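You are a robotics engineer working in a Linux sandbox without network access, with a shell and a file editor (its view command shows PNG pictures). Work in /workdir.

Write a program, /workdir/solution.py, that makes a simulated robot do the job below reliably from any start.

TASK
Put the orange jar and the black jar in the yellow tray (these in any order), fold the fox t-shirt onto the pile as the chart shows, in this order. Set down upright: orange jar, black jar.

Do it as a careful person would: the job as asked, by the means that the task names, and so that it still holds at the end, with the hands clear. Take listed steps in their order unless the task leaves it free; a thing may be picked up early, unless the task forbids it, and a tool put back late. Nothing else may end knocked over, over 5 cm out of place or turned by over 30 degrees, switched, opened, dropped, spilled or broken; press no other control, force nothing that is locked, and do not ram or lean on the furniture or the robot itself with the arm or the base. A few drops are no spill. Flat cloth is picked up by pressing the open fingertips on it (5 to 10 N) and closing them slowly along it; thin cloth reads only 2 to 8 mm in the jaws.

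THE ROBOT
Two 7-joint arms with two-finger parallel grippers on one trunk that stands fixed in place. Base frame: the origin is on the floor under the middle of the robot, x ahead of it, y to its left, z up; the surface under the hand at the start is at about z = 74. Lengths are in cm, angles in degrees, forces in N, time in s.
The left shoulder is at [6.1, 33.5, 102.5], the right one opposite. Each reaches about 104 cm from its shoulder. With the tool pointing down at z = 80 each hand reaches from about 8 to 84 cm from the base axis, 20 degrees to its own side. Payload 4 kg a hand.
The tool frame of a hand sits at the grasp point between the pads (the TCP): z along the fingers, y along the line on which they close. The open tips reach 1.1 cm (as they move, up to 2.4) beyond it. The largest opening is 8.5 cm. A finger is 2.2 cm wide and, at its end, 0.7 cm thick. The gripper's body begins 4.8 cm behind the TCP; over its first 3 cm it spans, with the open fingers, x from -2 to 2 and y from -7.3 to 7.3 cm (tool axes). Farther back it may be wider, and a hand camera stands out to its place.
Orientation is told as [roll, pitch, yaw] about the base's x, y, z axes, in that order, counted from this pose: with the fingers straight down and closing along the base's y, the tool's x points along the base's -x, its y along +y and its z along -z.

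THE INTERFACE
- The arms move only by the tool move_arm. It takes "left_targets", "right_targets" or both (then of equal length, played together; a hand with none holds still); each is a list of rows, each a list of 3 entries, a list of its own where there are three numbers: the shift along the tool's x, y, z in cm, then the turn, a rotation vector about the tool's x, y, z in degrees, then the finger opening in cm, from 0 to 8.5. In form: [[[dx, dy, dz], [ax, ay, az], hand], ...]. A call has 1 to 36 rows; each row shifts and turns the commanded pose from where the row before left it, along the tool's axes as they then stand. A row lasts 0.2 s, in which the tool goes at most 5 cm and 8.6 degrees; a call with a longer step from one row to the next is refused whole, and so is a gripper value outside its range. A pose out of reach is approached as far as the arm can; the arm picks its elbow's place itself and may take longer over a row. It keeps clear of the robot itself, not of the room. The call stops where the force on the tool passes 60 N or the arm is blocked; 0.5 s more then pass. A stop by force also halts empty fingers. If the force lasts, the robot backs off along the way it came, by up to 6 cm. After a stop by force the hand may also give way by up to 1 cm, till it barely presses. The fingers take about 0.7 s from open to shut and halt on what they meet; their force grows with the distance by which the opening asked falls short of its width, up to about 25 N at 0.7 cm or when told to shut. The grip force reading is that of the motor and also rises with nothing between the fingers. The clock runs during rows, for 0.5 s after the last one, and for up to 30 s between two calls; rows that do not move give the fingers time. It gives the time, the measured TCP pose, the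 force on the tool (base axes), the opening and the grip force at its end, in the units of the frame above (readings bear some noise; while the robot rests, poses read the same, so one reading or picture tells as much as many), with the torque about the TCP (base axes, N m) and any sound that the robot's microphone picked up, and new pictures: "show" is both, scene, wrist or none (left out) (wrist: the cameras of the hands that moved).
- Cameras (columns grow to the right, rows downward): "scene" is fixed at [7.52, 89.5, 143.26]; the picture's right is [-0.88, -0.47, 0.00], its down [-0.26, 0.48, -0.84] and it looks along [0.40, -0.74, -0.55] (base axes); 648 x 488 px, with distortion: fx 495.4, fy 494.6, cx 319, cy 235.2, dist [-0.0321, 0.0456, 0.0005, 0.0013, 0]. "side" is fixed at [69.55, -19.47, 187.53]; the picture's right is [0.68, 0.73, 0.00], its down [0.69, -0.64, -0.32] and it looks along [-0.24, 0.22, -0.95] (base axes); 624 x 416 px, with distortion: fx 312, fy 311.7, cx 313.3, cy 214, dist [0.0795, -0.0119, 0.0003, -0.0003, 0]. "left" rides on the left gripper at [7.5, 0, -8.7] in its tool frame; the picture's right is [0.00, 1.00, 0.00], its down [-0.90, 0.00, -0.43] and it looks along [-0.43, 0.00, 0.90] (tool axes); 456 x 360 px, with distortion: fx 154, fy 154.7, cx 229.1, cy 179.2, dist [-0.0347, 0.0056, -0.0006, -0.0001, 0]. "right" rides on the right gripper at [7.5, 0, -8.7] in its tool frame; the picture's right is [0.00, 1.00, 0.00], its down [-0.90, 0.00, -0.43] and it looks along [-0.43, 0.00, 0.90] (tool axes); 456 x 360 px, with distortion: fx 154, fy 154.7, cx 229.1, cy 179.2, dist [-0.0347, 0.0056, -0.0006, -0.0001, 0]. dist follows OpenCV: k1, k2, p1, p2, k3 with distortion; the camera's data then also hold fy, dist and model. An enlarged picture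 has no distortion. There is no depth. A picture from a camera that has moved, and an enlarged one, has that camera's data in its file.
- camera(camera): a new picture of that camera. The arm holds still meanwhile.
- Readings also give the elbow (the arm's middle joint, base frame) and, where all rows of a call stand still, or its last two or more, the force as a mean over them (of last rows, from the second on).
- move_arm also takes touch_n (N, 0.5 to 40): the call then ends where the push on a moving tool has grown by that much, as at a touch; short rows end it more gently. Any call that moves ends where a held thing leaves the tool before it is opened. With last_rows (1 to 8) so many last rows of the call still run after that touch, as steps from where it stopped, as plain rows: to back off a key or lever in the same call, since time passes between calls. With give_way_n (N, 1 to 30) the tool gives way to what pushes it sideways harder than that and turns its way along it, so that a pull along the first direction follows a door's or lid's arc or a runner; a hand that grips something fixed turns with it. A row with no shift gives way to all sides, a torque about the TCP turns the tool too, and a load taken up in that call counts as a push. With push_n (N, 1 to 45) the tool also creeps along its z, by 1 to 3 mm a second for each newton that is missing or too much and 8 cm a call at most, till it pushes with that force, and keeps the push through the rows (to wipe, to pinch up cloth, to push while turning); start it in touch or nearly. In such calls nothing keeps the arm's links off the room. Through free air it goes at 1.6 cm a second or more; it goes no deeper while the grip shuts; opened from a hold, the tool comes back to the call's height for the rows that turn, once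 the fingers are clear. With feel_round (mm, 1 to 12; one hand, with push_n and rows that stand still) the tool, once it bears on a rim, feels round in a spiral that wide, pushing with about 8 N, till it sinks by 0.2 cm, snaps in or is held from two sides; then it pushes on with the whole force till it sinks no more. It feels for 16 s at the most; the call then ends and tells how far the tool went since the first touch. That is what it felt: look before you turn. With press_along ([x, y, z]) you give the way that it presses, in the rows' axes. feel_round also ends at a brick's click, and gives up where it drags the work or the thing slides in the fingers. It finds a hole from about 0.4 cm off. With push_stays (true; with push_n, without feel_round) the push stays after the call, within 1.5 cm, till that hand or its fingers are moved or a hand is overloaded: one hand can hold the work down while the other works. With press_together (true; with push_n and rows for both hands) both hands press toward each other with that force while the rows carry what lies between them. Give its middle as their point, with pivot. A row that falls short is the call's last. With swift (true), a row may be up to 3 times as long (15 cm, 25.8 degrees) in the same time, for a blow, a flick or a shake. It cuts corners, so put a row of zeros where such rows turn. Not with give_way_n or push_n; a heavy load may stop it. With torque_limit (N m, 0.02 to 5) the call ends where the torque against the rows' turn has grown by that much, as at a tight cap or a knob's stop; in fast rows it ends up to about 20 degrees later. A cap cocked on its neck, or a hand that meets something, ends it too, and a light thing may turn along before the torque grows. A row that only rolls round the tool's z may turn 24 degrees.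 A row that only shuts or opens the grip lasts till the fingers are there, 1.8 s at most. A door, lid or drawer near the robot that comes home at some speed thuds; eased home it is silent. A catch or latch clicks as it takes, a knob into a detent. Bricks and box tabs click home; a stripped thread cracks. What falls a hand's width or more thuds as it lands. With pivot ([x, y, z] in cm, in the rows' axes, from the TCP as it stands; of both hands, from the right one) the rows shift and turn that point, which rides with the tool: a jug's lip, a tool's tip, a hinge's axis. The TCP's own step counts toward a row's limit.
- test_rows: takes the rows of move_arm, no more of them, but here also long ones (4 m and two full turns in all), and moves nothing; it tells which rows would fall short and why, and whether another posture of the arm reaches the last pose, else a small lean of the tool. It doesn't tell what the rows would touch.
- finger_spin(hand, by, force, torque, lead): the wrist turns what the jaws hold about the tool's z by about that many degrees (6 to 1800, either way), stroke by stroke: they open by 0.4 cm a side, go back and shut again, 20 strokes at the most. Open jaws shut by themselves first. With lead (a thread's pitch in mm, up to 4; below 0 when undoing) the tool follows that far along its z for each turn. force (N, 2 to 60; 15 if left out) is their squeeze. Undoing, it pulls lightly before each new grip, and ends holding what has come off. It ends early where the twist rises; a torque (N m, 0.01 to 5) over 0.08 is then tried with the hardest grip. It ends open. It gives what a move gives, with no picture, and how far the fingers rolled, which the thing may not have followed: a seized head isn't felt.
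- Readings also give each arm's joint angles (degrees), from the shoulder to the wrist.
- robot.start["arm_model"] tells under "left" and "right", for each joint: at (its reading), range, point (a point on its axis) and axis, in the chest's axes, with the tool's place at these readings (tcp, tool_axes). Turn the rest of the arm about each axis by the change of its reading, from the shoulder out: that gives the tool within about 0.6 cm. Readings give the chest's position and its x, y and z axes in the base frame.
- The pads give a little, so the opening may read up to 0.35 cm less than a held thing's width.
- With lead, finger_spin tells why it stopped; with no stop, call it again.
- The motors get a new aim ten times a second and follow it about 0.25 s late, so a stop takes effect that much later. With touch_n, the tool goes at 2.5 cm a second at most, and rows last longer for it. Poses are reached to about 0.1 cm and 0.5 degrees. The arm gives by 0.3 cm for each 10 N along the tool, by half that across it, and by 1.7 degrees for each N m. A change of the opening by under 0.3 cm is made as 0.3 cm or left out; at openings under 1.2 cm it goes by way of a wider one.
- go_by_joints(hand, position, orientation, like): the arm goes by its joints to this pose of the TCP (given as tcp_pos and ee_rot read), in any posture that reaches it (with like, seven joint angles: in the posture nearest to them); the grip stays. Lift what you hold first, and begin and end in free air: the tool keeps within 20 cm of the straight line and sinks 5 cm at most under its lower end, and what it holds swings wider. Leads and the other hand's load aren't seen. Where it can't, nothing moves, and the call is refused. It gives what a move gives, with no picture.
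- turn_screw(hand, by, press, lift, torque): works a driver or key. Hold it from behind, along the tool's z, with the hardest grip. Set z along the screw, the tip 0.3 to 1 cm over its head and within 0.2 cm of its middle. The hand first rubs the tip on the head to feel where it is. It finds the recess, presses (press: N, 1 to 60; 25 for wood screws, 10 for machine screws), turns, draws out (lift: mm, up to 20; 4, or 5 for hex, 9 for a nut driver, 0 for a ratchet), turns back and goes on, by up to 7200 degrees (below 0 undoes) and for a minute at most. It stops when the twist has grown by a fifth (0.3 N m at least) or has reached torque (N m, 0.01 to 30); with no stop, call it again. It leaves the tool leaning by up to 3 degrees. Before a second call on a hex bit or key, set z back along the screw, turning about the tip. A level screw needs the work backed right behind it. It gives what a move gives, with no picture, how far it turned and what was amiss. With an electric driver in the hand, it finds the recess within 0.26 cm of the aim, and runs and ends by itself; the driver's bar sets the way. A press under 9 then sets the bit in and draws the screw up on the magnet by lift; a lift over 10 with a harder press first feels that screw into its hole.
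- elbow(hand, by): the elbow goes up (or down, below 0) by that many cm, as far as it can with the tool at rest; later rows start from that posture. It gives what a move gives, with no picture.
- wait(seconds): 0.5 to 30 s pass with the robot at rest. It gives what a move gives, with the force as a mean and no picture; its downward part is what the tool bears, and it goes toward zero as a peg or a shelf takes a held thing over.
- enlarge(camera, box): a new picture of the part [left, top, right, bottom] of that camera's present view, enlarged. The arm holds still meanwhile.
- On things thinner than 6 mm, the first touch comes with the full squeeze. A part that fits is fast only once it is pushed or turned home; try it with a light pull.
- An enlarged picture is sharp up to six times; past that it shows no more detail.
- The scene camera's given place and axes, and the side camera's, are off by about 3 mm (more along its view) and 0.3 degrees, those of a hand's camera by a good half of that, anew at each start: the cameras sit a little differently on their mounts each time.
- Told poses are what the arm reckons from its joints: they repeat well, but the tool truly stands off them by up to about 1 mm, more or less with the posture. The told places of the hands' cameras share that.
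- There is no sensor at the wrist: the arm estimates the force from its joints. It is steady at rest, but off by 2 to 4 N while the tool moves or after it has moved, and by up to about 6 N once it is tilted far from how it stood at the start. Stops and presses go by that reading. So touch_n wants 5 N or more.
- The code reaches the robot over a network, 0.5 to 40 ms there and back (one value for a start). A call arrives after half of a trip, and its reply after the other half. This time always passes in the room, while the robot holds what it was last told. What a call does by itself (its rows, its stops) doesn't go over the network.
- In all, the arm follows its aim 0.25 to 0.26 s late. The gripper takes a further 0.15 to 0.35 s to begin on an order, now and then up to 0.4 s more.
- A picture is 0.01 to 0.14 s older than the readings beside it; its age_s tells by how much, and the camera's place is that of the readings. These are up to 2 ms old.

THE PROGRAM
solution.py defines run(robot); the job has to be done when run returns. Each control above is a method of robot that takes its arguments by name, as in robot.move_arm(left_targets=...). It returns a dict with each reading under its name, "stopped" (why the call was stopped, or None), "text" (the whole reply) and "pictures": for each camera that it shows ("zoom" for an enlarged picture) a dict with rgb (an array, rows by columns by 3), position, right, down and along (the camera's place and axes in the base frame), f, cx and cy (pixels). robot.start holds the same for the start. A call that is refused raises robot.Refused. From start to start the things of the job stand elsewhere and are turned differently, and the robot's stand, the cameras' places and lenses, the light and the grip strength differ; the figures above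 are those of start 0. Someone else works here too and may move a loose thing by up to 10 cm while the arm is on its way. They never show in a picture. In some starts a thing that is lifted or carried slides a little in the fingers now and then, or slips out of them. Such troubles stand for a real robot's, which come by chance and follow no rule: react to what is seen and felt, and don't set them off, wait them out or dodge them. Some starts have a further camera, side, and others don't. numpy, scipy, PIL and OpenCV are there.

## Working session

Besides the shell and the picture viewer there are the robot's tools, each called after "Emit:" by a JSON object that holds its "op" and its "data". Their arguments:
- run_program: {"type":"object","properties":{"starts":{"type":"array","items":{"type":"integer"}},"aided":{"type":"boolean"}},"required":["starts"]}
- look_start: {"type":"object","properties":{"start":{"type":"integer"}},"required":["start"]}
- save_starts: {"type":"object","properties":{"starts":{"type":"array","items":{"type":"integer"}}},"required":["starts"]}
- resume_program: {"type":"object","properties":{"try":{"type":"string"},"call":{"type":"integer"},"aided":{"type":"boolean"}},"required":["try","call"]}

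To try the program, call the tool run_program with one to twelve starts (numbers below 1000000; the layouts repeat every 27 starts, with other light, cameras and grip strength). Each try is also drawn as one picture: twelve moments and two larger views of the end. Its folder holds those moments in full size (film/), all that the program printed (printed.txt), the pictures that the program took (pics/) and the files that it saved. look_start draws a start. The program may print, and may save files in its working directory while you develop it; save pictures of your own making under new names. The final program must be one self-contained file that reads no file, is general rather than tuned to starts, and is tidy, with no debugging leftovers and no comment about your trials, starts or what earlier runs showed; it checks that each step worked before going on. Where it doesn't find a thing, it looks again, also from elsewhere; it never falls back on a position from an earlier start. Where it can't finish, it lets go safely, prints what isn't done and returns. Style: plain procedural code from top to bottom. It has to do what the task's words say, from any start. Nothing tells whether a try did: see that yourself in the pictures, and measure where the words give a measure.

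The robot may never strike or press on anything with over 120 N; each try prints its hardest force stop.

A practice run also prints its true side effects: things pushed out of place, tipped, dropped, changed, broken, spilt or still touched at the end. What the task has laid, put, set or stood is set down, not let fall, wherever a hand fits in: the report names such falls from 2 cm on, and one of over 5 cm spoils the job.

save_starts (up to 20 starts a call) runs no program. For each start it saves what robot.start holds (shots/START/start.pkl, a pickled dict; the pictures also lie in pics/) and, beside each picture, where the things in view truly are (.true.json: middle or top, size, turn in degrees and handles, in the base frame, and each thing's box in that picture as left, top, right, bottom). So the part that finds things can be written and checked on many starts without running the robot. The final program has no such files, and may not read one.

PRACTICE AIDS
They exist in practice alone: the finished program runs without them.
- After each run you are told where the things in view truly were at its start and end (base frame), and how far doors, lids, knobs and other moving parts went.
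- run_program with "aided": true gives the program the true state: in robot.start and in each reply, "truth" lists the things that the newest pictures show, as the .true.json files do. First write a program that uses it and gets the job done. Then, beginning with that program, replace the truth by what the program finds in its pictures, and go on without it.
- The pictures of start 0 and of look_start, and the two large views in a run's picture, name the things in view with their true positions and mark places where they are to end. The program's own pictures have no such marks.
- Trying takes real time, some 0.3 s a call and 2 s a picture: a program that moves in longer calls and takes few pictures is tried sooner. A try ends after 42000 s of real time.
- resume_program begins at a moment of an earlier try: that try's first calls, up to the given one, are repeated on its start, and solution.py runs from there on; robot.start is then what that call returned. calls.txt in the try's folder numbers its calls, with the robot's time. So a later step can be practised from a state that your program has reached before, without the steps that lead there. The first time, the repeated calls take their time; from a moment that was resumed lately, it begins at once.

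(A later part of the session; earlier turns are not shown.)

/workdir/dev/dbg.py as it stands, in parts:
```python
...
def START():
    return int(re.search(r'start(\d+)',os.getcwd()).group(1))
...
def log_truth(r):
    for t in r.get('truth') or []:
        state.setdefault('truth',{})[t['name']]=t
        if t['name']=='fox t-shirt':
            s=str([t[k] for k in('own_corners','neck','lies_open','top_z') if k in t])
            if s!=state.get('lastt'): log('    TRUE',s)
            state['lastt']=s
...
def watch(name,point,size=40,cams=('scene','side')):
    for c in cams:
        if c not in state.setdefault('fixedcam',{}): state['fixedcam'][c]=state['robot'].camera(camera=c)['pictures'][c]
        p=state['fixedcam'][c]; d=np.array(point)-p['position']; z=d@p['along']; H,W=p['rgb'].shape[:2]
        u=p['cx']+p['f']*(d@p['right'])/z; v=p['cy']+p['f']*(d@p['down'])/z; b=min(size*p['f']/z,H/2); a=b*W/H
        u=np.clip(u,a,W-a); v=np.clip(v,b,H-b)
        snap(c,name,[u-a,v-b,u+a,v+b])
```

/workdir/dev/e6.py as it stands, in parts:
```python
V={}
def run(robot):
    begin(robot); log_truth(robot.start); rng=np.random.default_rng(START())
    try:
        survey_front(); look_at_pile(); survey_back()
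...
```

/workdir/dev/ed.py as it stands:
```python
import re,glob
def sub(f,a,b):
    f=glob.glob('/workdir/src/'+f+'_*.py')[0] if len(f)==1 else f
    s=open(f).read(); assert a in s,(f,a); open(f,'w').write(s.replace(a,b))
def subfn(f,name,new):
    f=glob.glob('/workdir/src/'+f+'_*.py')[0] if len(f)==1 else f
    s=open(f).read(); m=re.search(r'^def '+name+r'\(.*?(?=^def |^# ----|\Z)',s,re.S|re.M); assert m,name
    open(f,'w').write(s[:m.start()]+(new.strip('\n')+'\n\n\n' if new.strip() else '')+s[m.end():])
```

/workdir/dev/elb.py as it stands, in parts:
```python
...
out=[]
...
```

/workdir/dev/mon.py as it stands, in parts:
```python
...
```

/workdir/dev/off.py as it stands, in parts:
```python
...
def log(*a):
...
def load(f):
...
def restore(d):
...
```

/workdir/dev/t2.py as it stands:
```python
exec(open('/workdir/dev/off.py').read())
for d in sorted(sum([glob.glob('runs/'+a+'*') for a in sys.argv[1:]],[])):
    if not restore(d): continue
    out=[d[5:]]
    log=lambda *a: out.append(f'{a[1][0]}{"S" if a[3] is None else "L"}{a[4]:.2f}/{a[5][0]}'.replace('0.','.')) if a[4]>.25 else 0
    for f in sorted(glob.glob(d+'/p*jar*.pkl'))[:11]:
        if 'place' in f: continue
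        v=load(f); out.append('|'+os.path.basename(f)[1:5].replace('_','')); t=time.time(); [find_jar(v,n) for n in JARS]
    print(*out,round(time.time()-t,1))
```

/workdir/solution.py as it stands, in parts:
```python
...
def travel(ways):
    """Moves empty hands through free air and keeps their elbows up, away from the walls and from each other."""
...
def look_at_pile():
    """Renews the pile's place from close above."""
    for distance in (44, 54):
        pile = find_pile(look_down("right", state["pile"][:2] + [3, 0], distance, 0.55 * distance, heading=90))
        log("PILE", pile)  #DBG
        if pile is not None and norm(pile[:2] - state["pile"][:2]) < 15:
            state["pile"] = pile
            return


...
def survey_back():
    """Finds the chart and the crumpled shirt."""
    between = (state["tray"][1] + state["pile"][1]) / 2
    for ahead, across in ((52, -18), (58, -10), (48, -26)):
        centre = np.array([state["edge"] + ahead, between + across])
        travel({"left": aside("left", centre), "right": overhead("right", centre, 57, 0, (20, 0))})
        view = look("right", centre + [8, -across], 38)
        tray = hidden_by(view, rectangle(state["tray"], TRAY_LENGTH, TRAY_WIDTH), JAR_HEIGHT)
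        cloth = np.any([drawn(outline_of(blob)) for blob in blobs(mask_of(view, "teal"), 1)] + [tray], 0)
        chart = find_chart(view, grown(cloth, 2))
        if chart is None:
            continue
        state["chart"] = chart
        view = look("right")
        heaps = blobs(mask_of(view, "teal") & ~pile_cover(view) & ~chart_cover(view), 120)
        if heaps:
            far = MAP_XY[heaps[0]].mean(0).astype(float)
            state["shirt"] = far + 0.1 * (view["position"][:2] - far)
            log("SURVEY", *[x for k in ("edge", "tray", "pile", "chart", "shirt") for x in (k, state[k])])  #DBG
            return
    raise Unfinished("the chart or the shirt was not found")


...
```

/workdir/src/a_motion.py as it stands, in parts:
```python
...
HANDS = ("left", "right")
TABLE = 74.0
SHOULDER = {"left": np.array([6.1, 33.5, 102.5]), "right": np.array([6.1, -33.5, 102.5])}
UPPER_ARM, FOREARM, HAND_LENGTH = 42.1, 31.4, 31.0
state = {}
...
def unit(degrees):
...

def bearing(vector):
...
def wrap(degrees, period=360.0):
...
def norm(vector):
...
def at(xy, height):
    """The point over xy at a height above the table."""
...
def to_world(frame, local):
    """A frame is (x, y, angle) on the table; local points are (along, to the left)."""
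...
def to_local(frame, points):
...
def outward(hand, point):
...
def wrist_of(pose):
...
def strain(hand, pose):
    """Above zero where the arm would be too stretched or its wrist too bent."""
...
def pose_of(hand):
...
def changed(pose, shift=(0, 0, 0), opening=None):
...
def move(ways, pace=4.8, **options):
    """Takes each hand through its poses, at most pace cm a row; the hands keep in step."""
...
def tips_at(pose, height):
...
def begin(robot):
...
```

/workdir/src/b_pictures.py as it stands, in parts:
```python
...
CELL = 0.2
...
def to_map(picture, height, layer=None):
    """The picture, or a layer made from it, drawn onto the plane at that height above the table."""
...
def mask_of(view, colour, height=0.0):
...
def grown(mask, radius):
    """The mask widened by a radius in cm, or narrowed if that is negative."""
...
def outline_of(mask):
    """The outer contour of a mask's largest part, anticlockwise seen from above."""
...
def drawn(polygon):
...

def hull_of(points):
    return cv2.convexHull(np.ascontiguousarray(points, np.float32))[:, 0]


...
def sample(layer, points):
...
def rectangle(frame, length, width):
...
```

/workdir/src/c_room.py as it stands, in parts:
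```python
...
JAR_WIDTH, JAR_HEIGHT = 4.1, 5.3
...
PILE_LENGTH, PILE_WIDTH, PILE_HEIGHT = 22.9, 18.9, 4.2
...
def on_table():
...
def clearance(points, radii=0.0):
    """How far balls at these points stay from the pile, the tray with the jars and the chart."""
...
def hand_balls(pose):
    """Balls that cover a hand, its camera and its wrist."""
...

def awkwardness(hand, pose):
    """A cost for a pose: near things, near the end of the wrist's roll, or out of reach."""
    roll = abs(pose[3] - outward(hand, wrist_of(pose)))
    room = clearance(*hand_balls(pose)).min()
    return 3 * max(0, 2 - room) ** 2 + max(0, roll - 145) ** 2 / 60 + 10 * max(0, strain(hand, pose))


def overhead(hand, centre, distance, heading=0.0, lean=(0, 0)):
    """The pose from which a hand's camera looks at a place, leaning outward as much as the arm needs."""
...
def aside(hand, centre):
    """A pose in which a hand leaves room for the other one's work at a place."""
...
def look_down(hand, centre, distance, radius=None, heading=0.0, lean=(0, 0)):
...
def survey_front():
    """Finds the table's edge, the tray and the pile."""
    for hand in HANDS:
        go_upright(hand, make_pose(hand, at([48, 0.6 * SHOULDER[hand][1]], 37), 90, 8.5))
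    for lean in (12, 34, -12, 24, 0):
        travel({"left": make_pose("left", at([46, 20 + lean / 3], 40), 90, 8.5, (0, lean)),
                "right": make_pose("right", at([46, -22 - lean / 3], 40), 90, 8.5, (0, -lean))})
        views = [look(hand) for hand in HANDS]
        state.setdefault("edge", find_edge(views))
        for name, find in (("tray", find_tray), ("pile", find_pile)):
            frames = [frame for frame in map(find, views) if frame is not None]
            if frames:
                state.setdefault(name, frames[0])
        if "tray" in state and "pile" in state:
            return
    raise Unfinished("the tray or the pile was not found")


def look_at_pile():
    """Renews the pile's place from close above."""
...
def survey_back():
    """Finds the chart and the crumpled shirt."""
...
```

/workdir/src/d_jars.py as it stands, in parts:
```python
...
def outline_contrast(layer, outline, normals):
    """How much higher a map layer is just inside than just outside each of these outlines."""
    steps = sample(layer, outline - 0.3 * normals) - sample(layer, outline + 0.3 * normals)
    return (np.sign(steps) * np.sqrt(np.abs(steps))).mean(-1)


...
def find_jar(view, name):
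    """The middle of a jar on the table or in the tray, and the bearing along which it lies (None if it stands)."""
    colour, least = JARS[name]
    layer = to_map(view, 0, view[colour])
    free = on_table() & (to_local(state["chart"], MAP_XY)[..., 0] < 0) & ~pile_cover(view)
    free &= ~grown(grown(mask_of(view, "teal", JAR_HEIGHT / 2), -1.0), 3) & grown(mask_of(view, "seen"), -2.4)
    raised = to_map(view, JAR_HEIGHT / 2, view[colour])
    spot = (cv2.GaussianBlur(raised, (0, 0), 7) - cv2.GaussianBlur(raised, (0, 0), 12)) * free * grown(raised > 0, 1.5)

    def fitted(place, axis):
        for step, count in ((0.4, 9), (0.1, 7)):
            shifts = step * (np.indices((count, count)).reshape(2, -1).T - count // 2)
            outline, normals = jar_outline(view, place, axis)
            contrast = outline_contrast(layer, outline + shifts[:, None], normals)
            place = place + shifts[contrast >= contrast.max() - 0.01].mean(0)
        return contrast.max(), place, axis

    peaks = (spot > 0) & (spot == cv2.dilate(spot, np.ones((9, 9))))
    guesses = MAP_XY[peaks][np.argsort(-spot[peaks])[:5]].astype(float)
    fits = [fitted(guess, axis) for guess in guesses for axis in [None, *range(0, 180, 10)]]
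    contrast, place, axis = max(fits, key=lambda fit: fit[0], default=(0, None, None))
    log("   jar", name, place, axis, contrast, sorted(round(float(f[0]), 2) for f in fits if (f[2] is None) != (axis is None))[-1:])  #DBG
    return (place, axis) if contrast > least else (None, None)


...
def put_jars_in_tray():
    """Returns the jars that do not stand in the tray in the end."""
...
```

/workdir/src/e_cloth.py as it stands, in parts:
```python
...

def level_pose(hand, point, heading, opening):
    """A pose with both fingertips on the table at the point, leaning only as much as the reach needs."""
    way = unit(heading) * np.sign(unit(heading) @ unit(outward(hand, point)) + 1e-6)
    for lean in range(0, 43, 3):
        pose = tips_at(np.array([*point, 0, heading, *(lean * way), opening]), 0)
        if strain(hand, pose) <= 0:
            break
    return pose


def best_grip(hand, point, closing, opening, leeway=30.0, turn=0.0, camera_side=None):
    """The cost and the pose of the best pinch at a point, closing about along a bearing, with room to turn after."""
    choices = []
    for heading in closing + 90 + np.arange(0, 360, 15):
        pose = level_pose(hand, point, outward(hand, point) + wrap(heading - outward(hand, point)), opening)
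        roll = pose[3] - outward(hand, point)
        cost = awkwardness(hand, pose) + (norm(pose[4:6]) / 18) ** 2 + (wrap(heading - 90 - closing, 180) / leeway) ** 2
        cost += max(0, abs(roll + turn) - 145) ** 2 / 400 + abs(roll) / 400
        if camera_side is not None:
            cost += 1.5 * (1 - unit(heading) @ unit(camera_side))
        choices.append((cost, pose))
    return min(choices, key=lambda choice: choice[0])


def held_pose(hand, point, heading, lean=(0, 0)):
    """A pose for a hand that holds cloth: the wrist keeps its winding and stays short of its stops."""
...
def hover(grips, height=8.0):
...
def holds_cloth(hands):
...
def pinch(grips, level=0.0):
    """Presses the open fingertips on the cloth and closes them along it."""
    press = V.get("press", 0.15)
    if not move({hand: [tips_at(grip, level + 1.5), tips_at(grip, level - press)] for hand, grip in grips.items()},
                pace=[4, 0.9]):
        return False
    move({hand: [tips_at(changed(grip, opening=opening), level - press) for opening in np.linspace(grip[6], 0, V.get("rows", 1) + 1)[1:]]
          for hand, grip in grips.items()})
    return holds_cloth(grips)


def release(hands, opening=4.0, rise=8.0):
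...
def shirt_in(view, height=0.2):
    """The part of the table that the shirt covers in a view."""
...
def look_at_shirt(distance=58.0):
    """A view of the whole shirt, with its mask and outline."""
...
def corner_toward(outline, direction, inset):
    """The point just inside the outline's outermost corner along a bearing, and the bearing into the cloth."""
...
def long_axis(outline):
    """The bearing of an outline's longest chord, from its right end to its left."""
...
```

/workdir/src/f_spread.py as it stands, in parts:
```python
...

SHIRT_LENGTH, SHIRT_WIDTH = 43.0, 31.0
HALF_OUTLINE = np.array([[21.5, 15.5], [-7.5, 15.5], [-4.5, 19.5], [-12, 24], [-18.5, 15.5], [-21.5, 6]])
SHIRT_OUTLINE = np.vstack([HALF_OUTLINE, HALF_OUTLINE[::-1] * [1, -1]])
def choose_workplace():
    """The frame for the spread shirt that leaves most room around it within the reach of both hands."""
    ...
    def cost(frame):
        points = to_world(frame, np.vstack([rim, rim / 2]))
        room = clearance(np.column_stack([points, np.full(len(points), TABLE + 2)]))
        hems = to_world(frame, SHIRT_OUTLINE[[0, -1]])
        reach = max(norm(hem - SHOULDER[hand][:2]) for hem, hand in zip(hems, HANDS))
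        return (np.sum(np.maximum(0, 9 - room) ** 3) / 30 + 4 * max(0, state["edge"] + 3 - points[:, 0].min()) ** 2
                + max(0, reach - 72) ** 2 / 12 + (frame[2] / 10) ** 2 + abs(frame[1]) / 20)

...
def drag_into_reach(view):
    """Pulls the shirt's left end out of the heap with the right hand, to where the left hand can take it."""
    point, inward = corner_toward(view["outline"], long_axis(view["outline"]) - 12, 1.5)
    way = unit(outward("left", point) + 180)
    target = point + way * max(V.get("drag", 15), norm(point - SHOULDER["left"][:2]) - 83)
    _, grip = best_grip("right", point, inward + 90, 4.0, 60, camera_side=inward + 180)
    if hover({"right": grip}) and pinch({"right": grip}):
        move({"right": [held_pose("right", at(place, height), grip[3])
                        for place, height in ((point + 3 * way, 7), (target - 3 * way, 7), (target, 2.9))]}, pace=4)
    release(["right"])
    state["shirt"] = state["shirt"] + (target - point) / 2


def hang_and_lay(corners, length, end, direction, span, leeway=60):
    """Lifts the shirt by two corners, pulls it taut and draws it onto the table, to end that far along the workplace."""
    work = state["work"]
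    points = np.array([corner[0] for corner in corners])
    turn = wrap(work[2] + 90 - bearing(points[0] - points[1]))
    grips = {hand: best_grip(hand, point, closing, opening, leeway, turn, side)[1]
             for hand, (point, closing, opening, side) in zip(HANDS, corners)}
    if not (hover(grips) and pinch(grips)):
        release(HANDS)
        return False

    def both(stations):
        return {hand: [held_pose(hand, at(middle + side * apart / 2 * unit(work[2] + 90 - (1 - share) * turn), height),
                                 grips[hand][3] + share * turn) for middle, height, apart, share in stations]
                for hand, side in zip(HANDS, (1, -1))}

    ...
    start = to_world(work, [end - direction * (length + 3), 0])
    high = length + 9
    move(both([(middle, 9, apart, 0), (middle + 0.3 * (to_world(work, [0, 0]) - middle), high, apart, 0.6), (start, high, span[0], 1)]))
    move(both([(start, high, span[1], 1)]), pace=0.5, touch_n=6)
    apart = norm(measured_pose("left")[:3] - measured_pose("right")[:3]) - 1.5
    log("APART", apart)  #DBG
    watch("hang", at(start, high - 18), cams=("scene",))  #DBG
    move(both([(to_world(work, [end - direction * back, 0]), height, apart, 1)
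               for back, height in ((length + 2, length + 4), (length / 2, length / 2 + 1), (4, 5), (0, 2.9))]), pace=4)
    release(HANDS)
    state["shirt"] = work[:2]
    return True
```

```bash
cd /workdir; cat > tmp/p.py <<'E'
exec(open('dev/ed.py').read())
sub('c','for ahead, aside in','for ahead, across in')
sub('c','between + aside]','between + across]')
sub('c','[8, -aside]','[8, -across]')
sub('c','state["pile"][:2] + [3, 0], distance, 0.55 * distance))','state["pile"][:2] + [3, 0], distance, 0.55 * distance, heading=90))')
sub('c','for distance in (40, 52):','for distance in (44, 54):')
E
python tmp/p.py; cat src/[a-z]_*.py dev/dbg.py dev/e6.py > solution.py
```

```text
(no output)
```

Emit:
{"op": "run_program", "data": {"starts": [9,14], "aided": true}}

```text
start 9: the program ran to its end; ended at 218 s after 134 calls; force stops 0; side effects: none; picture: runs/012_start9/film.png
truly, at the start (base frame, cm): orange jar middle [36.5, 15.8, 76.6], turned -111.0 degrees; jar tray top [53.9, 15.8, 74.4], turned -78.0 degrees; black jar middle [39.5, 5.6, 76.6], turned -91.0 degrees; fox t-shirt middle [66.0, -67.3, 77.6], its own corners (two of the hem, then the upper outer ends) [[58.1, -67.0, 74.2], [65.3, -66.2, 74.2], [70.5, -76.7, 74.1], [60.8, -58.8, 74.1]], the middle of its top edge [74.2, -68.8, 74.5], 19% lying open; yellow tray middle [53.9, 15.8, 75.2], turned -78.0 degrees
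truly, at the end (base frame, cm): orange jar middle [52.1, 19.0, 77.0], turned 127.0 degrees; jar tray top [52.7, 15.5, 74.4], turned -78.0 degrees; black jar middle [53.6, 11.6, 77.0], turned 147.0 degrees; fox t-shirt middle [66.0, -67.3, 77.6], its own corners (two of the hem, then the upper outer ends) [[58.1, -67.0, 74.2], [65.3, -66.2, 74.2], [70.5, -76.7, 74.1], [60.8, -58.8, 74.1]], the middle of its top edge [74.2, -68.8, 74.5], 19% lying open; yellow tray middle [52.7, 15.5, 75.2], turned -78.0 degrees; folding chart middle [88.8, -31.5, 87.3], turned -93.0 degrees

start 14: the program ran to its end; ended at 272 s after 190 calls; force stops 0; side effects: none; picture: runs/012_start14/film.png
truly, at the start (base frame, cm): orange jar middle [40.4, 58.6, 76.6], turned -80.0 degrees; jar tray top [56.9, 51.0, 74.4], turned -86.0 degrees; black jar middle [46.1, 52.2, 76.6], turned -102.0 degrees; fox t-shirt middle [70.7, -23.5, 77.6], its own corners (two of the hem, then the upper outer ends) [[62.8, -23.4, 74.2], [70.0, -22.4, 74.2], [75.3, -32.8, 74.1], [65.3, -15.1, 74.1]], the middle of its top edge [78.9, -24.9, 74.5], 19% lying open; yellow tray middle [56.9, 51.0, 75.2], turned -86.0 degrees; folded shirt middle [44.5, -17.5, 77.1], turned -75.0 degrees; folded shirt middle [45.5, -16.2, 75.0], turned -78.0 degrees
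truly, at the end (base frame, cm): orange jar middle [56.4, 54.4, 77.0], turned 67.0 degrees; jar tray top [56.9, 51.0, 74.4], turned -86.0 degrees; black jar middle [37.0, 52.5, 76.6], turned -101.0 degrees; fox t-shirt middle [70.7, -23.5, 77.6], its own corners (two of the hem, then the upper outer ends) [[62.8, -23.4, 74.2], [70.0, -22.4, 74.2], [75.3, -32.8, 74.1], [65.3, -15.1, 74.1]], the middle of its top edge [78.9, -24.9, 74.5], 19% lying open; folded shirt middle [44.5, -17.5, 77.1], turned -75.0 degrees; folded shirt middle [45.5, -16.2, 75.0], turned -78.0 degrees; yellow tray middle [56.9, 51.0, 75.2], turned -86.0 degrees
```

```bash
cd /workdir; for d in runs/012*; do echo $d; grep -h "SURVEY\|TIPPED\|  lid\|LEFT\|blocked\|Error\|left the" $d/log.txt | cut -d' ' -f2- | cut -c1-150; done; python dev/elb.py 012 3; python dev/mon.py 6 266 runs/012_start9/p0[1-6]*.jpg $(for d in runs/012*; do grep -B3 "  lid" $d/log.txt | grep -o "p[0-9]*_look_down" | head -6 | sed "s|^|$d/|; s|$|.jpg|"; done)
```

```text
runs/012_start14
t=13.8] SURVEY edge 27.4 tray [56.65, 50.73, 94.4] pile [44.81, -17.37, 15.71] chart [86.02, 21.23, 4.4] shirt [69.89, -21.49]
t=39.2] TIPPED orange jar lid 101.95
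t=52.2]    lid 100 [4.38, 4.28]
t=113.4]    lid 90 [4.04, 3.76]
t=131.5]    lid 90 [4.4, 4.4]
t=147.5]    lid 90 [4.14, 3.84]
t=163.9]    lid 90 [4.1, 4.78]
t=179.1]    lid 90 [4.28, 4.7]
t=194.8]    lid 90 [4.34, 4.74]
t=211.0]    lid 100 [4.3, 3.88]
t=226.5]    lid 90 [4.26, 4.82]
t=242.3]    lid 90 [4.26, 3.86]
t=258.5]    lid 90 [4.5, 4.78]
t=265.8] LEFT ['black jar']
runs/012_start9
t=30.8] SURVEY edge 22.4 tray [53.99, 15.95, 101.89] pile [43.05, -72.24, 6.42] chart [77.97, -31.35, -3.76] shirt [64.82, -65.57]
t=50.3] TIPPED black jar lid 105.66
t=78.2] TIPPED orange jar lid 101.89
t=91.0]    lid 100 [4.36, 4.22]
t=122.9]    lid 110 [4.22, 4.0]
t=216.9] LEFT []
-1.2 012_start9 23.6 r [46, -33, 114, 90] [46, -18, 114, 90, 0, 12] [7, 13, -6, 75, -10, 89, 77]
-1.5 012_start9 187.5 r [50, -19, 102, 0] [50, -35, 102, 0, 0, 0] [6, 20, 12, 88, -4, 73, 7]
-1.7 012_start9 118.4 r [50, -18, 102, 0] [50, -34, 102, 0, 0, 0] [7, 19, 12, 89, -5, 73, 6]
```

View /workdir/tmp/a.jpg

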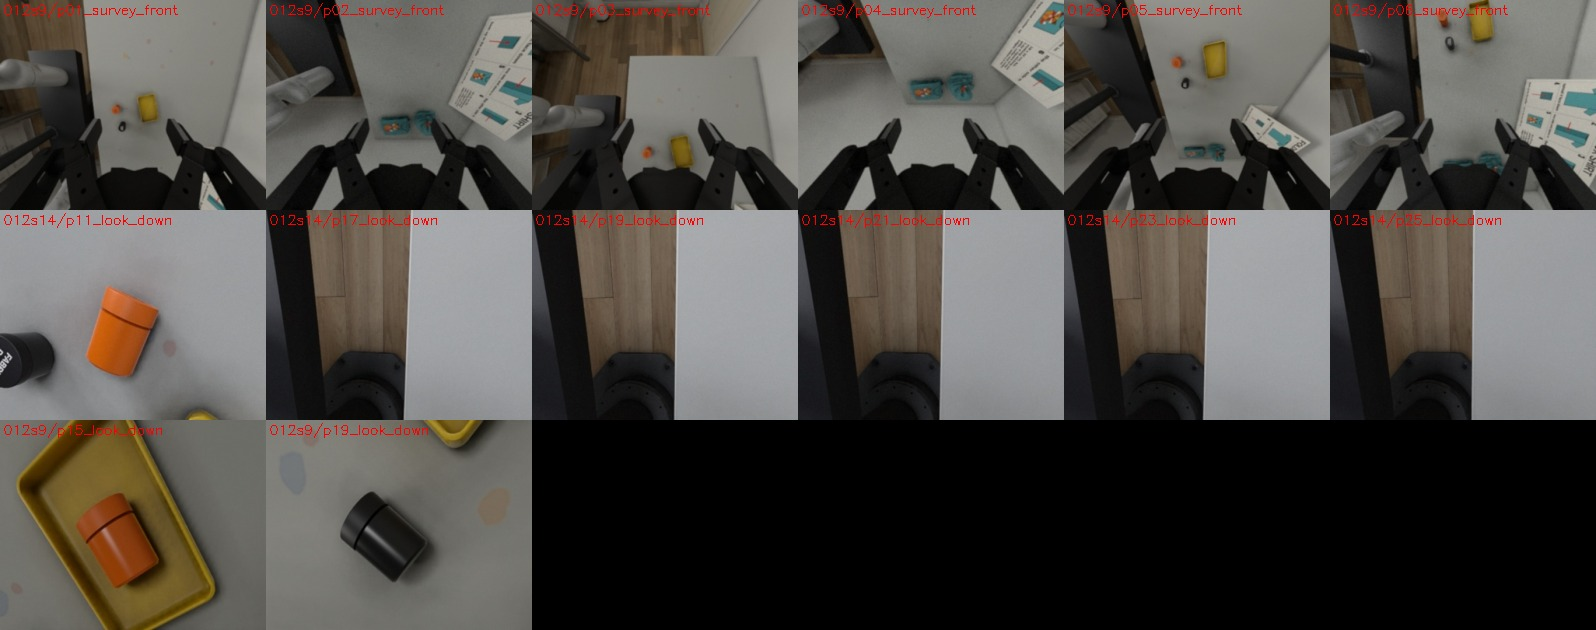

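```bash
cd /workdir; cat > tmp/p.py <<'E'
exec(open('dev/ed.py').read())
sub('d','''    layer = to_map(view, 0, view[colour])
    free = on_table() & (to_local''','''    plain = np.median(view[colour][view["table"] > 0]) if view["table"].max() > 0 else 0
    table = mask_of(view, "seen") & on_table()
    layer = np.where(table, to_map(view, 0, view[colour]), plain).astype(np.float32)
    free = grown(table, -2) & (to_local''')
sub('d','''3) & grown(mask_of(view, "seen"), -2.4)
    raised = to_map(view, JAR_HEIGHT / 2, view[colour])
    spot = (cv2.GaussianBlur(raised, (0, 0), 7) - cv2.GaussianBlur(raised, (0, 0), 12)) * free * grown(raised > 0, 1.5)
''','''3)
    spot = (cv2.GaussianBlur(layer, (0, 0), 7) - cv2.GaussianBlur(layer, (0, 0), 12)) * free * grown(layer > 0, 1.5)
''')
sub('d','''[:5]].astype(float)
''','''[:5]].astype(float)
    guesses += (view["position"][:2] - guesses) * JAR_HEIGHT / 2 / (view["position"][2] - TABLE)
''')
sub('d','''    return (np.sign(steps) * np.sqrt(np.abs(steps))).mean(-1)
''','''    return np.sort(np.sign(steps) * np.sqrt(np.abs(steps)))[..., :-7].mean(-1)
''')
sub('c','for lean in (12, 34, -12, 24, 0):','for lean in (12, 34, -12, 24, 0):')
s=open('dev/t2.py').read().replace("'/p*jar*.pkl'))[:11]:","'/p*.pkl'))[5:17]:").replace("if 'place' in f:","if 'place' in f or 'surv' in f:"); open('dev/t2.py','w').write(s)
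E
python tmp/p.py; python dev/t2.py 012 008_start51 008_start36 009_start324 007_start4; grep "JARS\|TRAY" runs/012_start9/log.txt | cut -c1-150;  python dev/mon.py 4 400 runs/012_start14/p{06,07,08,16}*.jpg
```

```text
007_start4 |06l bS.76/.42 oS.54/.31 |07l bL.54/.52 |08p bS.84/.5 oS.59/.33 |09l bL.53/.3 oS.61/.41 |10l bS.65/.62 oS.61/.51 |11l bS.76/.43 oS.54/.31 |12l bL.53/.53 |13p bS.83/.5 oS.62/.38 |14l bL.53/.3 oS.61/.41 |15l bL.61/.26 oS.61/.51 |16l bS.76/.43 oS.54/.31 |17l bL.53/.53 0.4
008_start36 |06p bS.89/.55 oS.68/.35 |08l bS.86/.53 oS.46/.36 |09p bS1.00/.69 oS.52/.22 |10p bS.74/.55 |12l bS.77/.76 oS.46/.36 |13r bL.51/.26 |14r bL.40/.31 |15r bL.26/.19 |16r bL.47/.37 0.3
008_start51 |06p bS.81/.55 |08l bS.81/.71 oS.63/.4 |09p oS.63/.31 |10l bS.81/.73 oL.64/.37 |11p oL.63/.23 |12p oL.61/.27 |13l bS.81/.75 oL.64/.38 |14p oL.63/.24 |15p oL.61/.21 |16l bS.82/.71 oL.64/.37 |17p oL.63/.28 0.4
009_start324 |06p bS.82/.51 |07l bL.89/.45 oS.62/.32 |08p bL.77/.53 |09p bL.71/.55 |11l bL.75/.37 oS.62/.31 |12p oS.62/.33 |14l bL.76/.35 oS.48/.4 |15l bL.39/.31 |16l oL.39/.33 |17h bL.60/.55 oL.43/.41 0.4
012_start14 |06l bS.66/.43 oS.62/.35 |07p |08l bS.66/.44 oS.63/.36 |09p bS.81/.59 oS.58/.34 |10l bS.74/.57 oL.64/.34 |11l bS.46/.42 oL.72/.32 |12l bS.74/.57 |13l bS.80/.63 oS.59/.34 |14p oS.62/.34 |16l bS.73/.57 oS.41/.26 |17l 0.2
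012_start9 |07l bL.33/.29 |10l bS.80/.53 oS.63/.32 |11p bS.76/.54 |12l bL.78/.59 oS.62/.38 |13p bL.67/.54 oS.62/.38 |14l bL.81/.59 oL.51/.31 |15l oL.51/.24 |16l bL.79/.6 |17l bL.80/.59 0.4
[55s t=33.3] JARS {'black jar': [39.6, 5.6], 'orange jar': [36.5, 15.8]} {'black jar': False, 'orange jar': False} [54.06, 15.8, 101.69]
[102s t=60.2] JARS {'black jar': [42.7, 5.9], 'orange jar': [35.5, 16.1]} {'black jar': True, 'orange jar': False} [54.05, 15.83, 101.89]
[159s t=89.2] JARS {'black jar': [42.7, 5.9], 'orange jar': [54.3, 15.3]} {'black jar': True, 'orange jar': True} [54.03, 15.81, 101.89]
[221s t=120.2] JARS {'black jar': [42.7, 5.8], 'orange jar': [49.5, 42.0]} {'black jar': True, 'orange jar': False} [52.89, 15.66, 101.31]
[296s t=160.2] JARS {'black jar': [33.9, -0.8], 'orange jar': [49.5, 42.0]} {'black jar': False, 'orange jar': False} [52.84, 15.59, 101.31]
[324s t=175.6] TRAY [52.92, 14.95, 101.77]
[352s t=190.2] JARS {'black jar': [54.0, 11.5], 'orange jar': [49.5, 41.9]} {'black jar': False, 'orange jar': False} [52.83, 15.67, 102.53]
[384s t=204.3] TRAY [52.82, 15.72, 102.2]
[407s t=216.9] JARS {'black jar': [53.9, 11.5], 'orange jar': [52.4, 19.0]} {'black jar': False, 'orange jar': False} [52.85, 15.55, 102.09]
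[410s t=218.4] JARS {'black jar': [54.0, 11.4], 'orange jar': [52.4, 19.1]} {'black jar': False, 'orange jar': False} [52.88, 15.54, 102.26]
```

View /workdir/tmp/a.jpg

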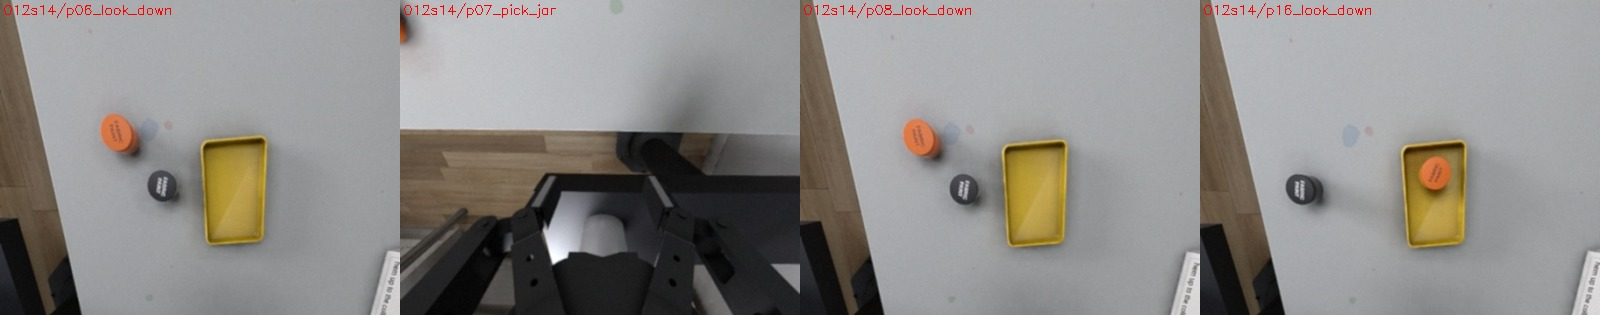

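```bash
cd /workdir; cat > tmp/p.py <<'E'
exec(open('dev/ed.py').read())
sub('c','def awkwardness(hand, pose):','''def arm_balls(hand, pose):
    """Balls that cover a whole arm, with its elbow up."""
    line = wrist_of(pose) - SHOULDER[hand]
    span = norm(line)
    ahead = min(UPPER_ARM, (span ** 2 + UPPER_ARM ** 2 - FOREARM ** 2) / (2 * span))
    up = np.cross(line / span, np.append(unit(bearing(line) + 90), 0))
    elbow = SHOULDER[hand] + ahead * line / span + np.sqrt(UPPER_ARM ** 2 - ahead ** 2) * up
    links = np.vstack([np.linspace(SHOULDER[hand], elbow, 7), np.linspace(elbow, wrist_of(pose), 6)[1:-1]])
    centres, radii = hand_balls(pose)
    return np.vstack([centres, links]), np.append(radii, np.full(len(links), 5.5))


def gap_between(one, other):
    return float((np.linalg.norm(one[0][:, None] - other[0], axis=2) - one[1][:, None] - other[1]).min())


def awkwardness(hand, pose):''')
subfn('c','awkwardness','''
def awkwardness(hand, pose):
    """A cost for a pose: near things, near the end of the wrist's roll, cramped or out of reach."""
    roll = abs(pose[3] - outward(hand, wrist_of(pose)))
    room = clearance(*hand_balls(pose)).min()
    cramp = 29 - norm((wrist_of(pose) - SHOULDER[hand])[:2])
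    return 3 * max(0, 2 - room) ** 2 + max(0, roll - 145) ** 2 / 60 + max(0, cramp) ** 2 / 4 + 10 * max(0, strain(hand, pose))
''')
subfn('e','level_pose','''
def level_pose(hand, point, heading, opening, lean=0.0):
    """A pose with both fingertips on the table at the point, leaning along its heading more if the reach needs it."""
    sign = np.sign(unit(heading) @ unit(outward(hand, point)) + 1e-6)
    for extra in range(0, 49, 4):
        pose = tips_at(np.array([*point, 0, heading, *((lean + sign * extra) * unit(heading)), opening]), 0)
        if strain(hand, pose) <= 0:
            break
    return pose
''')
subfn('e','best_grip','''
def grip_choices(hand, point, closing, opening, leeway=30.0, turn=0.0, camera_side=None, target=None):
    """Costs and poses of pinches at a point that close about along a bearing and leave room to turn after, best first."""
    choices = []
    for heading in closing + 90 + np.arange(0, 360, 15):
        for lean in (0, -14, 14):
            pose = level_pose(hand, point, outward(hand, point) + wrap(heading - outward(hand, point)), opening, lean)
            roll = pose[3] + turn - outward(hand, point if target is None else target)
            cost = awkwardness(hand, pose) + (norm(pose[4:6]) / 18) ** 2 + (wrap(heading - 90 - closing, 180) / leeway) ** 2
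            cost += max(0, abs(roll) - 135) ** 2 / 300 + abs(roll) / 300
            if camera_side is not None:
                cost += 1.5 * (1 - unit(heading) @ unit(camera_side))
            choices.append((cost, pose))
    return sorted(choices, key=lambda choice: choice[0])


def grip_pair(wishes, orders=(HANDS, HANDS[::-1])):
    """The hands and poses for two pinches at once, with the arms clear of each other there and at the targets."""
    pairs = []
    for hands in orders:
        sides = [[(cost, pose, arm_balls(hand, pose),
                   arm_balls(hand, held_pose(hand, at(wish.get("target", wish["point"]), 3), pose[3], pose[4:6])))
                  for cost, pose in grip_choices(hand, **wish)[:28]] for hand, wish in zip(hands, wishes)]
        for one in sides[0]:
            for other in sides[1]:
                gap = min(gap_between(one[2], other[2]), gap_between(one[3], other[3]))
                pairs.append((one[0] + other[0] + max(0, 5 - gap) ** 2 / 2, dict(zip(hands, (one[1], other[1]))), gap))
    best = min(pairs, key=lambda pair: pair[0])
    log("  pair", best[0], best[2], *[x for item in best[1].items() for x in item])  #DBG
    return best[1]
''')
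sub('e','press = V.get("press", 0.15)\n','press = 0.15\n')
sub('e','''    move({hand: [tips_at(changed(grip, opening=opening), level - press) for opening in np.linspace(grip[6], 0, V.get("rows", 1) + 1)[1:]]
          for hand, grip in grips.items()})''','''    move({hand: tips_at(changed(grip, opening=0), level - press) for hand, grip in grips.items()})''')
sub('f','''SHIRT_LENGTH, SHIRT_WIDTH = 43.0, 31.0
HALF_OUTLINE = np.array([[21.5, 15.5], [-7.5, 15.5], [-4.5, 19.5], [-12, 24], [-18.5, 15.5], [-21.5, 6]])''',
'''SHIRT_LENGTH = 44.0
HALF_OUTLINE = np.array([[22, 15.6], [-3.8, 16.4], [-3, 20], [-12, 22], [-17.8, 15], [-22, 5.6]])''')
sub('f','''        reach = max(norm(hem - SHOULDER[hand][:2]) for hem, hand in zip(hems, HANDS))''','''        reach = max(norm(hem - SHOULDER[hand][:2]) for hem in hems for hand in HANDS)''')
sub('f','max(0, reach - 72) ** 2 / 12','max(0, reach - 82) ** 3 / 25')
sub('f','max(V.get("drag", 15), norm','max(20, norm')
sub('f','''_, grip = best_grip("right", point, inward + 90, 4.0, 60, camera_side=inward + 180)''','''grip = grip_choices("right", point, inward + 90, 4.0, 60, camera_side=inward + 180)[0][1]''')
sub('f','def hang_and_lay(corners, length, end, direction, span, leeway=60):','def hang_and_lay(wishes, length, end, direction, span):')
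sub('f','[corner[0] for corner in corners]','[wish["point"] for wish in wishes]')
sub('f','''    grips = {hand: best_grip(hand, point, closing, opening, leeway, turn, side)[1]
             for hand, (point, closing, opening, side) in zip(HANDS, corners)}
''','''    grips = grip_pair([{**wish, "turn": turn} for wish in wishes], [HANDS])
''')
sub('f','(4, 5), (0, 2.9))]), pace=4)','(4, 5), (0, 2.9))]), pace=V.get("pace", 4) if direction > 0 else 4)')
sub('b','def hull_of(points):','''def distances_to(mask):
    """A map of the distance to a mask's border, negative inside it."""
    inside = mask.astype(np.uint8)
    return (cv2.distanceTransform(1 - inside, cv2.DIST_L2, 5) - cv2.distanceTransform(inside, cv2.DIST_L2, 5)) * CELL


def hull_of(points):''')
E
python tmp/p.py; cat > src/g_fold.py <<'E'
# ---------------------------------------------------------------- folding the shirt

FOLD_LINE = 9.2


def fit_shirt(view, guess, half_widths):
    """The frame of the flat shirt from its outline, and how far hem, sides and shoulders are from where they should be.

    A side's half width is None while that side is not folded in.
    """
    parts = []
    for side, half in zip((1, -1), half_widths):
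        corner, chest, shoulder = (15.6, 16.3, 12.5) if half is None else (half, half, half - 1)
        parts += [np.linspace(*np.array(ends) * [1, side], 8) for ends in (
            ([22, 1], [22, corner - 1]), ([21, corner], [-1, chest]), ([-21.8, 6], [-22 + 0.45 * (shoulder - 5.6), shoulder]))]
    parts = np.array(parts + [[[-20.7 - 1.2 * (across / 5.4) ** 2, across] for across in np.linspace(-5, 5, 8)]])
    distances = distances_to(view["mask"])

    def misses(values):
        skew = np.where(parts[..., :1] > 0, values[3], values[4])
        return sample(distances, to_world(values, parts + skew * parts[..., ::-1] * [1, 0]))

    fit = optimize.least_squares(lambda values: np.append(misses(values), 3 * values[3:]), [*guess, 0, 0],
                                 loss="soft_l1", f_scale=0.5, diff_step=None, x_scale=[1, 1, 3, 0.05, 0.05],
                                 jac=lambda values: optimize.approx_fprime(
                                     values, lambda v: np.append(misses(v), 3 * v[3:]), [0.1, 0.1, 0.3, 0.005, 0.005]))
    return fit.x[:3], misses(fit.x)


def reach_along(view, frame, start, direction):
    """The last point of cloth on a line from a point in a frame, along a bearing in that frame."""
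    line = np.asarray(start) + np.arange(0, 30, 0.1)[:, None] * unit(direction)
    return line[np.argmax(sample(view["mask"].astype(np.float32), to_world(frame, line)) < 0.5)]


def fold_over(wishes, heights, level):
    """Pinches two points of the shirt and lays them down at their targets, over an arch of the heights given."""
    grips = grip_pair(wishes)
    done = hover(grips) and pinch(grips, level)
    if done:
        ways = {}
        for (hand, grip), wish, height in zip(grips.items(), wishes, heights):
            way = wish["target"] - wish["point"]
            ways[hand] = [tips_at(held_pose(hand, at(wish["point"] + share * way, 3), grip[3], grip[4:6]), 0.8 + rise * height)
                          for share, rise in ((0.15, 0.45), (0.5, 1), (0.85, 0.5), (1, 0))]
        done = move(ways, pace=2.5) and holds_cloth(grips)
        watch("fold", at(state["work"], 0), 28, cams=("scene",))  #DBG
    release(grips, 3.0)
    return done


def fold_side(view, frame, side):
    """Folds a side of the shirt in, with its sleeve."""
    hem, _ = corner_toward(view["outline"], frame[2] + side * 45, 2.6)
    sleeve, _ = corner_toward(view["outline"], frame[2] + side * 120, 2.0)
    wishes, heights = [], []
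    for point in (hem, sleeve):
        along, across = to_local(frame, point)
        flap = side * across - FOLD_LINE
        target = to_world(frame, [along + (0.4 if along < 0 else -0.4), side * (FOLD_LINE - flap + V["short"])])
        wishes.append({"point": point, "closing": frame[2] + V["cl"], "opening": 3.0, "leeway": 40, "target": target})
        heights.append(0.7 * flap - 0.8)
    return fold_over(wishes, heights, 0.0)


def fold_hem(view, frame):
    """Folds the hem up to the collar."""
    wishes = []
    for side in (1, -1):
        across = reach_along(view, frame, [18, 0], side * 90)[1] - side * 2.0
        along = reach_along(view, frame, [10, across], 0)[0] - V["inset"]
        wishes.append({"point": to_world(frame, [along, across]), "closing": frame[2] + V["hcl"], "opening": 3.0, "leeway": 30,
                       "target": to_world(frame, [1.8 - along + V["short"], side * (FOLD_LINE - 2.4)])})
    return fold_over(wishes, [15, 15], 0.1)


def turn_onto_pile(view, frame):
    """Lifts the packet by its fold, so that it hangs, and draws it onto the pile with the other side up."""
    edge = reach_along(view, frame, [-10, 0], 0)[0]
    across = np.mean([reach_along(view, frame, [edge - 3, 0], way)[1] for way in (90, -90)])
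    pile = state["pile"]
    turn = wrap(pile[2] - frame[2])
    inset, opening, closing = V["turn"]
    target = to_world(pile, [-PILE_LENGTH / 2 + inset + 1.5, 0])
    grip = grip_choices("right", to_world(frame, [edge - inset, across]), frame[2] + closing, opening, 5, turn, target=target)[0][1]
    travel({"left": aside("left", grip)})
    done = hover({"right": grip}) and pinch({"right": grip}, 0.1)
    if done:
        move({"right": [held_pose("right", at(to_world(frame, [edge - back, across]), height), grip[3])
                        for back, height in ((5, 11), (12, 21), (19, 31))]}, pace=3)
        watch("turn", at(pose_of("right"), 18), 24, cams=("scene",))  #DBG
        done = move({"right": [held_pose("right", at(target + back * unit(pile[2]), PILE_HEIGHT + height), grip[3] + turn)
                               for back, height in ((24, 27), (22, 22), (12, 14), (4, 7), (0, 3.6))]}, pace=[4, 2, 2, 2, 2])
        watch("laid", at(pile, 5), 20, cams=("scene",))  #DBG
    release(["right"], opening)
    return done


E
cat > dev/e7.py <<'E'
V={}
def run(robot):
    begin(robot); log_truth(robot.start); k=START()//27
    V.update(pace=[4,9][k%2],short=1.5,cl=[0,90][k//2%2],hcl=[90,0][k//4%2],inset=[1.2,2.0][k//4%2],turn=[(2.0,5,0),(1.3,4,90),(3.0,5,0)][k%3]); log(V)
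    try:
        survey_front(); look_at_pile(); survey_back(); put_jars_in_tray()
        state['work']=choose_workplace(); log('WORK',state['work']); w=state['work'][2]
        drag_into_reach(look_at_shirt(46))
        v=look_at_shirt(); ax=long_axis(v['outline'])
        cs=[corner_toward(v['outline'],a,1.5) for a in (ax,ax+183)]
        if not hang_and_lay([dict(point=p,closing=i+90,opening=3.5,leeway=60,camera_side=i+180) for p,i in cs],30,-11,-1,(40,50)): return
        v=look_at_shirt()
        cs=[corner_toward(v['outline'],w+a,2.6) for a in (38,-30)]
        if not hang_and_lay([dict(point=p,closing=w+90,opening=3) for p,i in cs],41,20,1,(24,33)): return
        v=look_at_shirt(); f,m=fit_shirt(v,state['work'],(None,None)); log('FIT',f,np.abs(m).max(1))
        if not fold_side(v,f,1): return
        v=look_at_shirt(); f,m=fit_shirt(v,f,(9.4,None)); log('FIT',f,m.mean(1))
        if not fold_side(v,f,-1): return
        v=look_at_shirt(); f,m=fit_shirt(v,f,(9.4,9.4)); log('FIT',f,m.mean(1))
        if not fold_hem(v,f): return
        v=look_at_shirt()
        turn_onto_pile(v,f)
        look_down('right',state['pile'],44,20,90)
    except Exception as e:
        import traceback; log(traceback.format_exc()); print('EXC',e)
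E
cat > dev/t5.py <<'E'
exec(open('/workdir/dev/off.py').read())
V=dict(short=1.5,cl=0,hcl=90,inset=1.2)
def fold_over(w,h,l):
    t=time.time(); grip_pair(w)
for d in sorted(glob.glob('runs/009*')):
    restore(d); state['verbose']=1; w=choose_workplace()
    old=eval(re.search(r'WORK (.*)',open(d+'/log.txt').read())[1])
    v=load(sorted(glob.glob(d+'/p*look_at*.pkl'))[-1]); v['mask']=shirt_in(v); v['outline']=outline_of(v['mask']).astype(float)
    t=time.time(); f,m=fit_shirt(v,old,(None,None)); log(d,w,old,f,np.abs(m).max(1),time.time()-t)
    if d[-3:] in ('386','409','461'): fold_side(v,f,1); fold_side(v,f,-1); v['mask']=drawn(rectangle(f,44,18.8)); t=time.time(); fold_hem(v,f); print(time.time()-t)
E
python dev/t5.py
```

```text
runs/009_start324 [46.33, -6.22, -0.0] [46.07, -4.43, -0.0] [47.66, -3.45, -2.12] [3.740000009536743, 2.9100000858306885, 1.2999999523162842, 1.6799999475479126, 0.5199999809265137, 1.3200000524520874, 0.6499999761581421] 0.02
runs/009_start357 [52.49, 10.42, -24.08] [52.62, 16.12, -4.58] [48.17, 17.38, 62.66] [3.680000066757202, 5.090000152587891, 6.590000152587891, 5.840000152587891, 6.320000171661377, 9.6899995803833, 3.0399999618530273] 0.04
runs/009_start386 [51.65, 16.59, -24.27] [51.9, 23.78, -3.04] [52.88, 24.85, -4.36] [0.7400000095367432, 1.0399999618530273, 0.9200000166893005, 0.6899999976158142, 0.5299999713897705, 0.6700000166893005, 0.33000001311302185] 0.02
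  pair 3.22 4.31 left [72.85, 36.14, 76.32, 85.64, 0.0, 0.0, 3.0] right [40.03, 42.09, 76.57, 100.64, -5.17, 27.52, 3.0]
  pair 1.51 10.82 right [71.52, 9.98, 76.55, 70.64, 5.97, 16.98, 3.0] left [38.11, 9.07, 76.32, -94.36, -0.0, -0.0, 3.0]
  pair 5.29 4.11 left [74.3, 30.94, 76.32, 40.64, 0.0, 0.0, 3.0] right [73.35, 15.77, 76.57, 10.64, 25.55, 4.8, 3.0]
0.5679717063903809
runs/009_start409 [45.72, -19.36, -0.0] [45.9, -25.56, -0.0] [46.86, -25.71, -2.21] [1.1100000143051147, 0.699999988079071, 1.1699999570846558, 0.7099999785423279, 0.8999999761581421, 0.8700000047683716, 0.20999999344348907] 0.02
  pair 1.1 11.13 left [66.66, -13.13, 76.52, -77.21, 3.1, -13.65, 3.0] right [32.38, -10.45, 76.32, 87.79, 0.0, 0.0, 3.0]
  pair 2.71 4.67 right [65.78, -39.57, 76.32, -62.21, 0.0, -0.0, 3.0] left [33.65, -41.3, 76.56, -107.21, -6.51, -21.02, 3.0]
  pair 8.33 2.38 left [68.14, -18.93, 76.56, -32.21, 18.62, -11.72, 3.0] right [67.35, -34.11, 76.52, -17.21, 13.37, -4.14, 3.0]
0.47853899002075195
runs/009_start444 [51.92, 8.27, -3.42] [52.12, 10.39, -6.26] [53.53, 9.82, -8.85] [1.7200000286102295, 0.9700000286102295, 1.2699999809265137, 1.850000023841858, 0.3799999952316284, 1.3600000143051147, 0.5400000214576721] 0.03
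runs/009_start461 [47.29, 3.54, -1.38] [47.14, 4.44, -4.74] [49.3, 4.64, -5.11] [3.440000057220459, 2.380000114440918, 1.5499999523162842, 2.5, 0.6499999761581421, 0.9100000262260437, 0.8700000047683716] 0.02
  pair 0.95 5.75 left [67.17, 16.78, 76.32, -95.11, -0.0, -0.0, 3.0] right [36.2, 21.8, 76.52, 84.89, 1.25, 13.94, 3.0]
  pair 0.36 5.16 right [66.09, -10.88, 76.32, 84.89, 0.0, 0.0, 3.0] left [35.24, -11.29, 76.32, -95.11, -0.0, -0.0, 3.0]
  pair 3.68 3.35 left [70.78, 10.25, 76.42, 24.89, -5.44, -2.53, 3.0] right [69.56, -4.6, 76.52, 9.89, 13.79, 2.4, 3.0]
0.41074323654174805
runs/009_start510 [41.08, -5.9, -7.9] [41.46, -6.25, -9.62] [42.0, -3.05, -11.9] [5.369999885559082, 5.739999771118164, 5.5, 2.1600000858306885, 4.639999866485596, 3.9200000762939453, 1.3300000429153442] 0.02
runs/009_start530 [53.05, 0.62, -6.5] [52.32, 3.93, -0.54] [53.08, 3.74, 0.27] [1.590000033378601, 2.240000009536743, 1.090000033378601, 1.2300000190734863, 0.9599999785423279, 1.0099999904632568, 0.44999998807907104] 0.01
runs/009_start547 [45.69, 12.15, -0.0] [46.74, 17.15, -13.25] [48.41, 16.53, -14.93] [2.609999895095825, 1.6100000143051147, 1.2699999809265137, 2.3499999046325684, 0.6000000238418579, 0.949999988079071, 1.25] 0.02
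runs/009_start576 [46.87, -13.3, 0.59] [47.05, -16.19, -0.73] [49.19, -16.9, -0.27] [3.200000047683716, 2.380000114440918, 1.5099999904632568, 2.299999952316284, 0.9200000166893005, 1.0199999809265137, 0.7200000286102295] 0.02
runs/009_start613 [52.34, -4.01, 14.36] [51.59, -8.2, -0.0] [52.36, -8.54, -0.68] [0.36000001430511475, 0.30000001192092896, 0.8700000047683716, 0.3700000047683716, 0.23999999463558197, 0.6700000166893005, 0.5400000214576721] 0.01
runs/009_start641 [47.26, -10.12, -0.0] [47.39, -11.37, -2.69] [48.91, -11.24, -4.2] [1.5, 1.75, 1.100000023841858, 1.2699999809265137, 1.0199999809265137, 0.8700000047683716, 0.4000000059604645] 0.02
```

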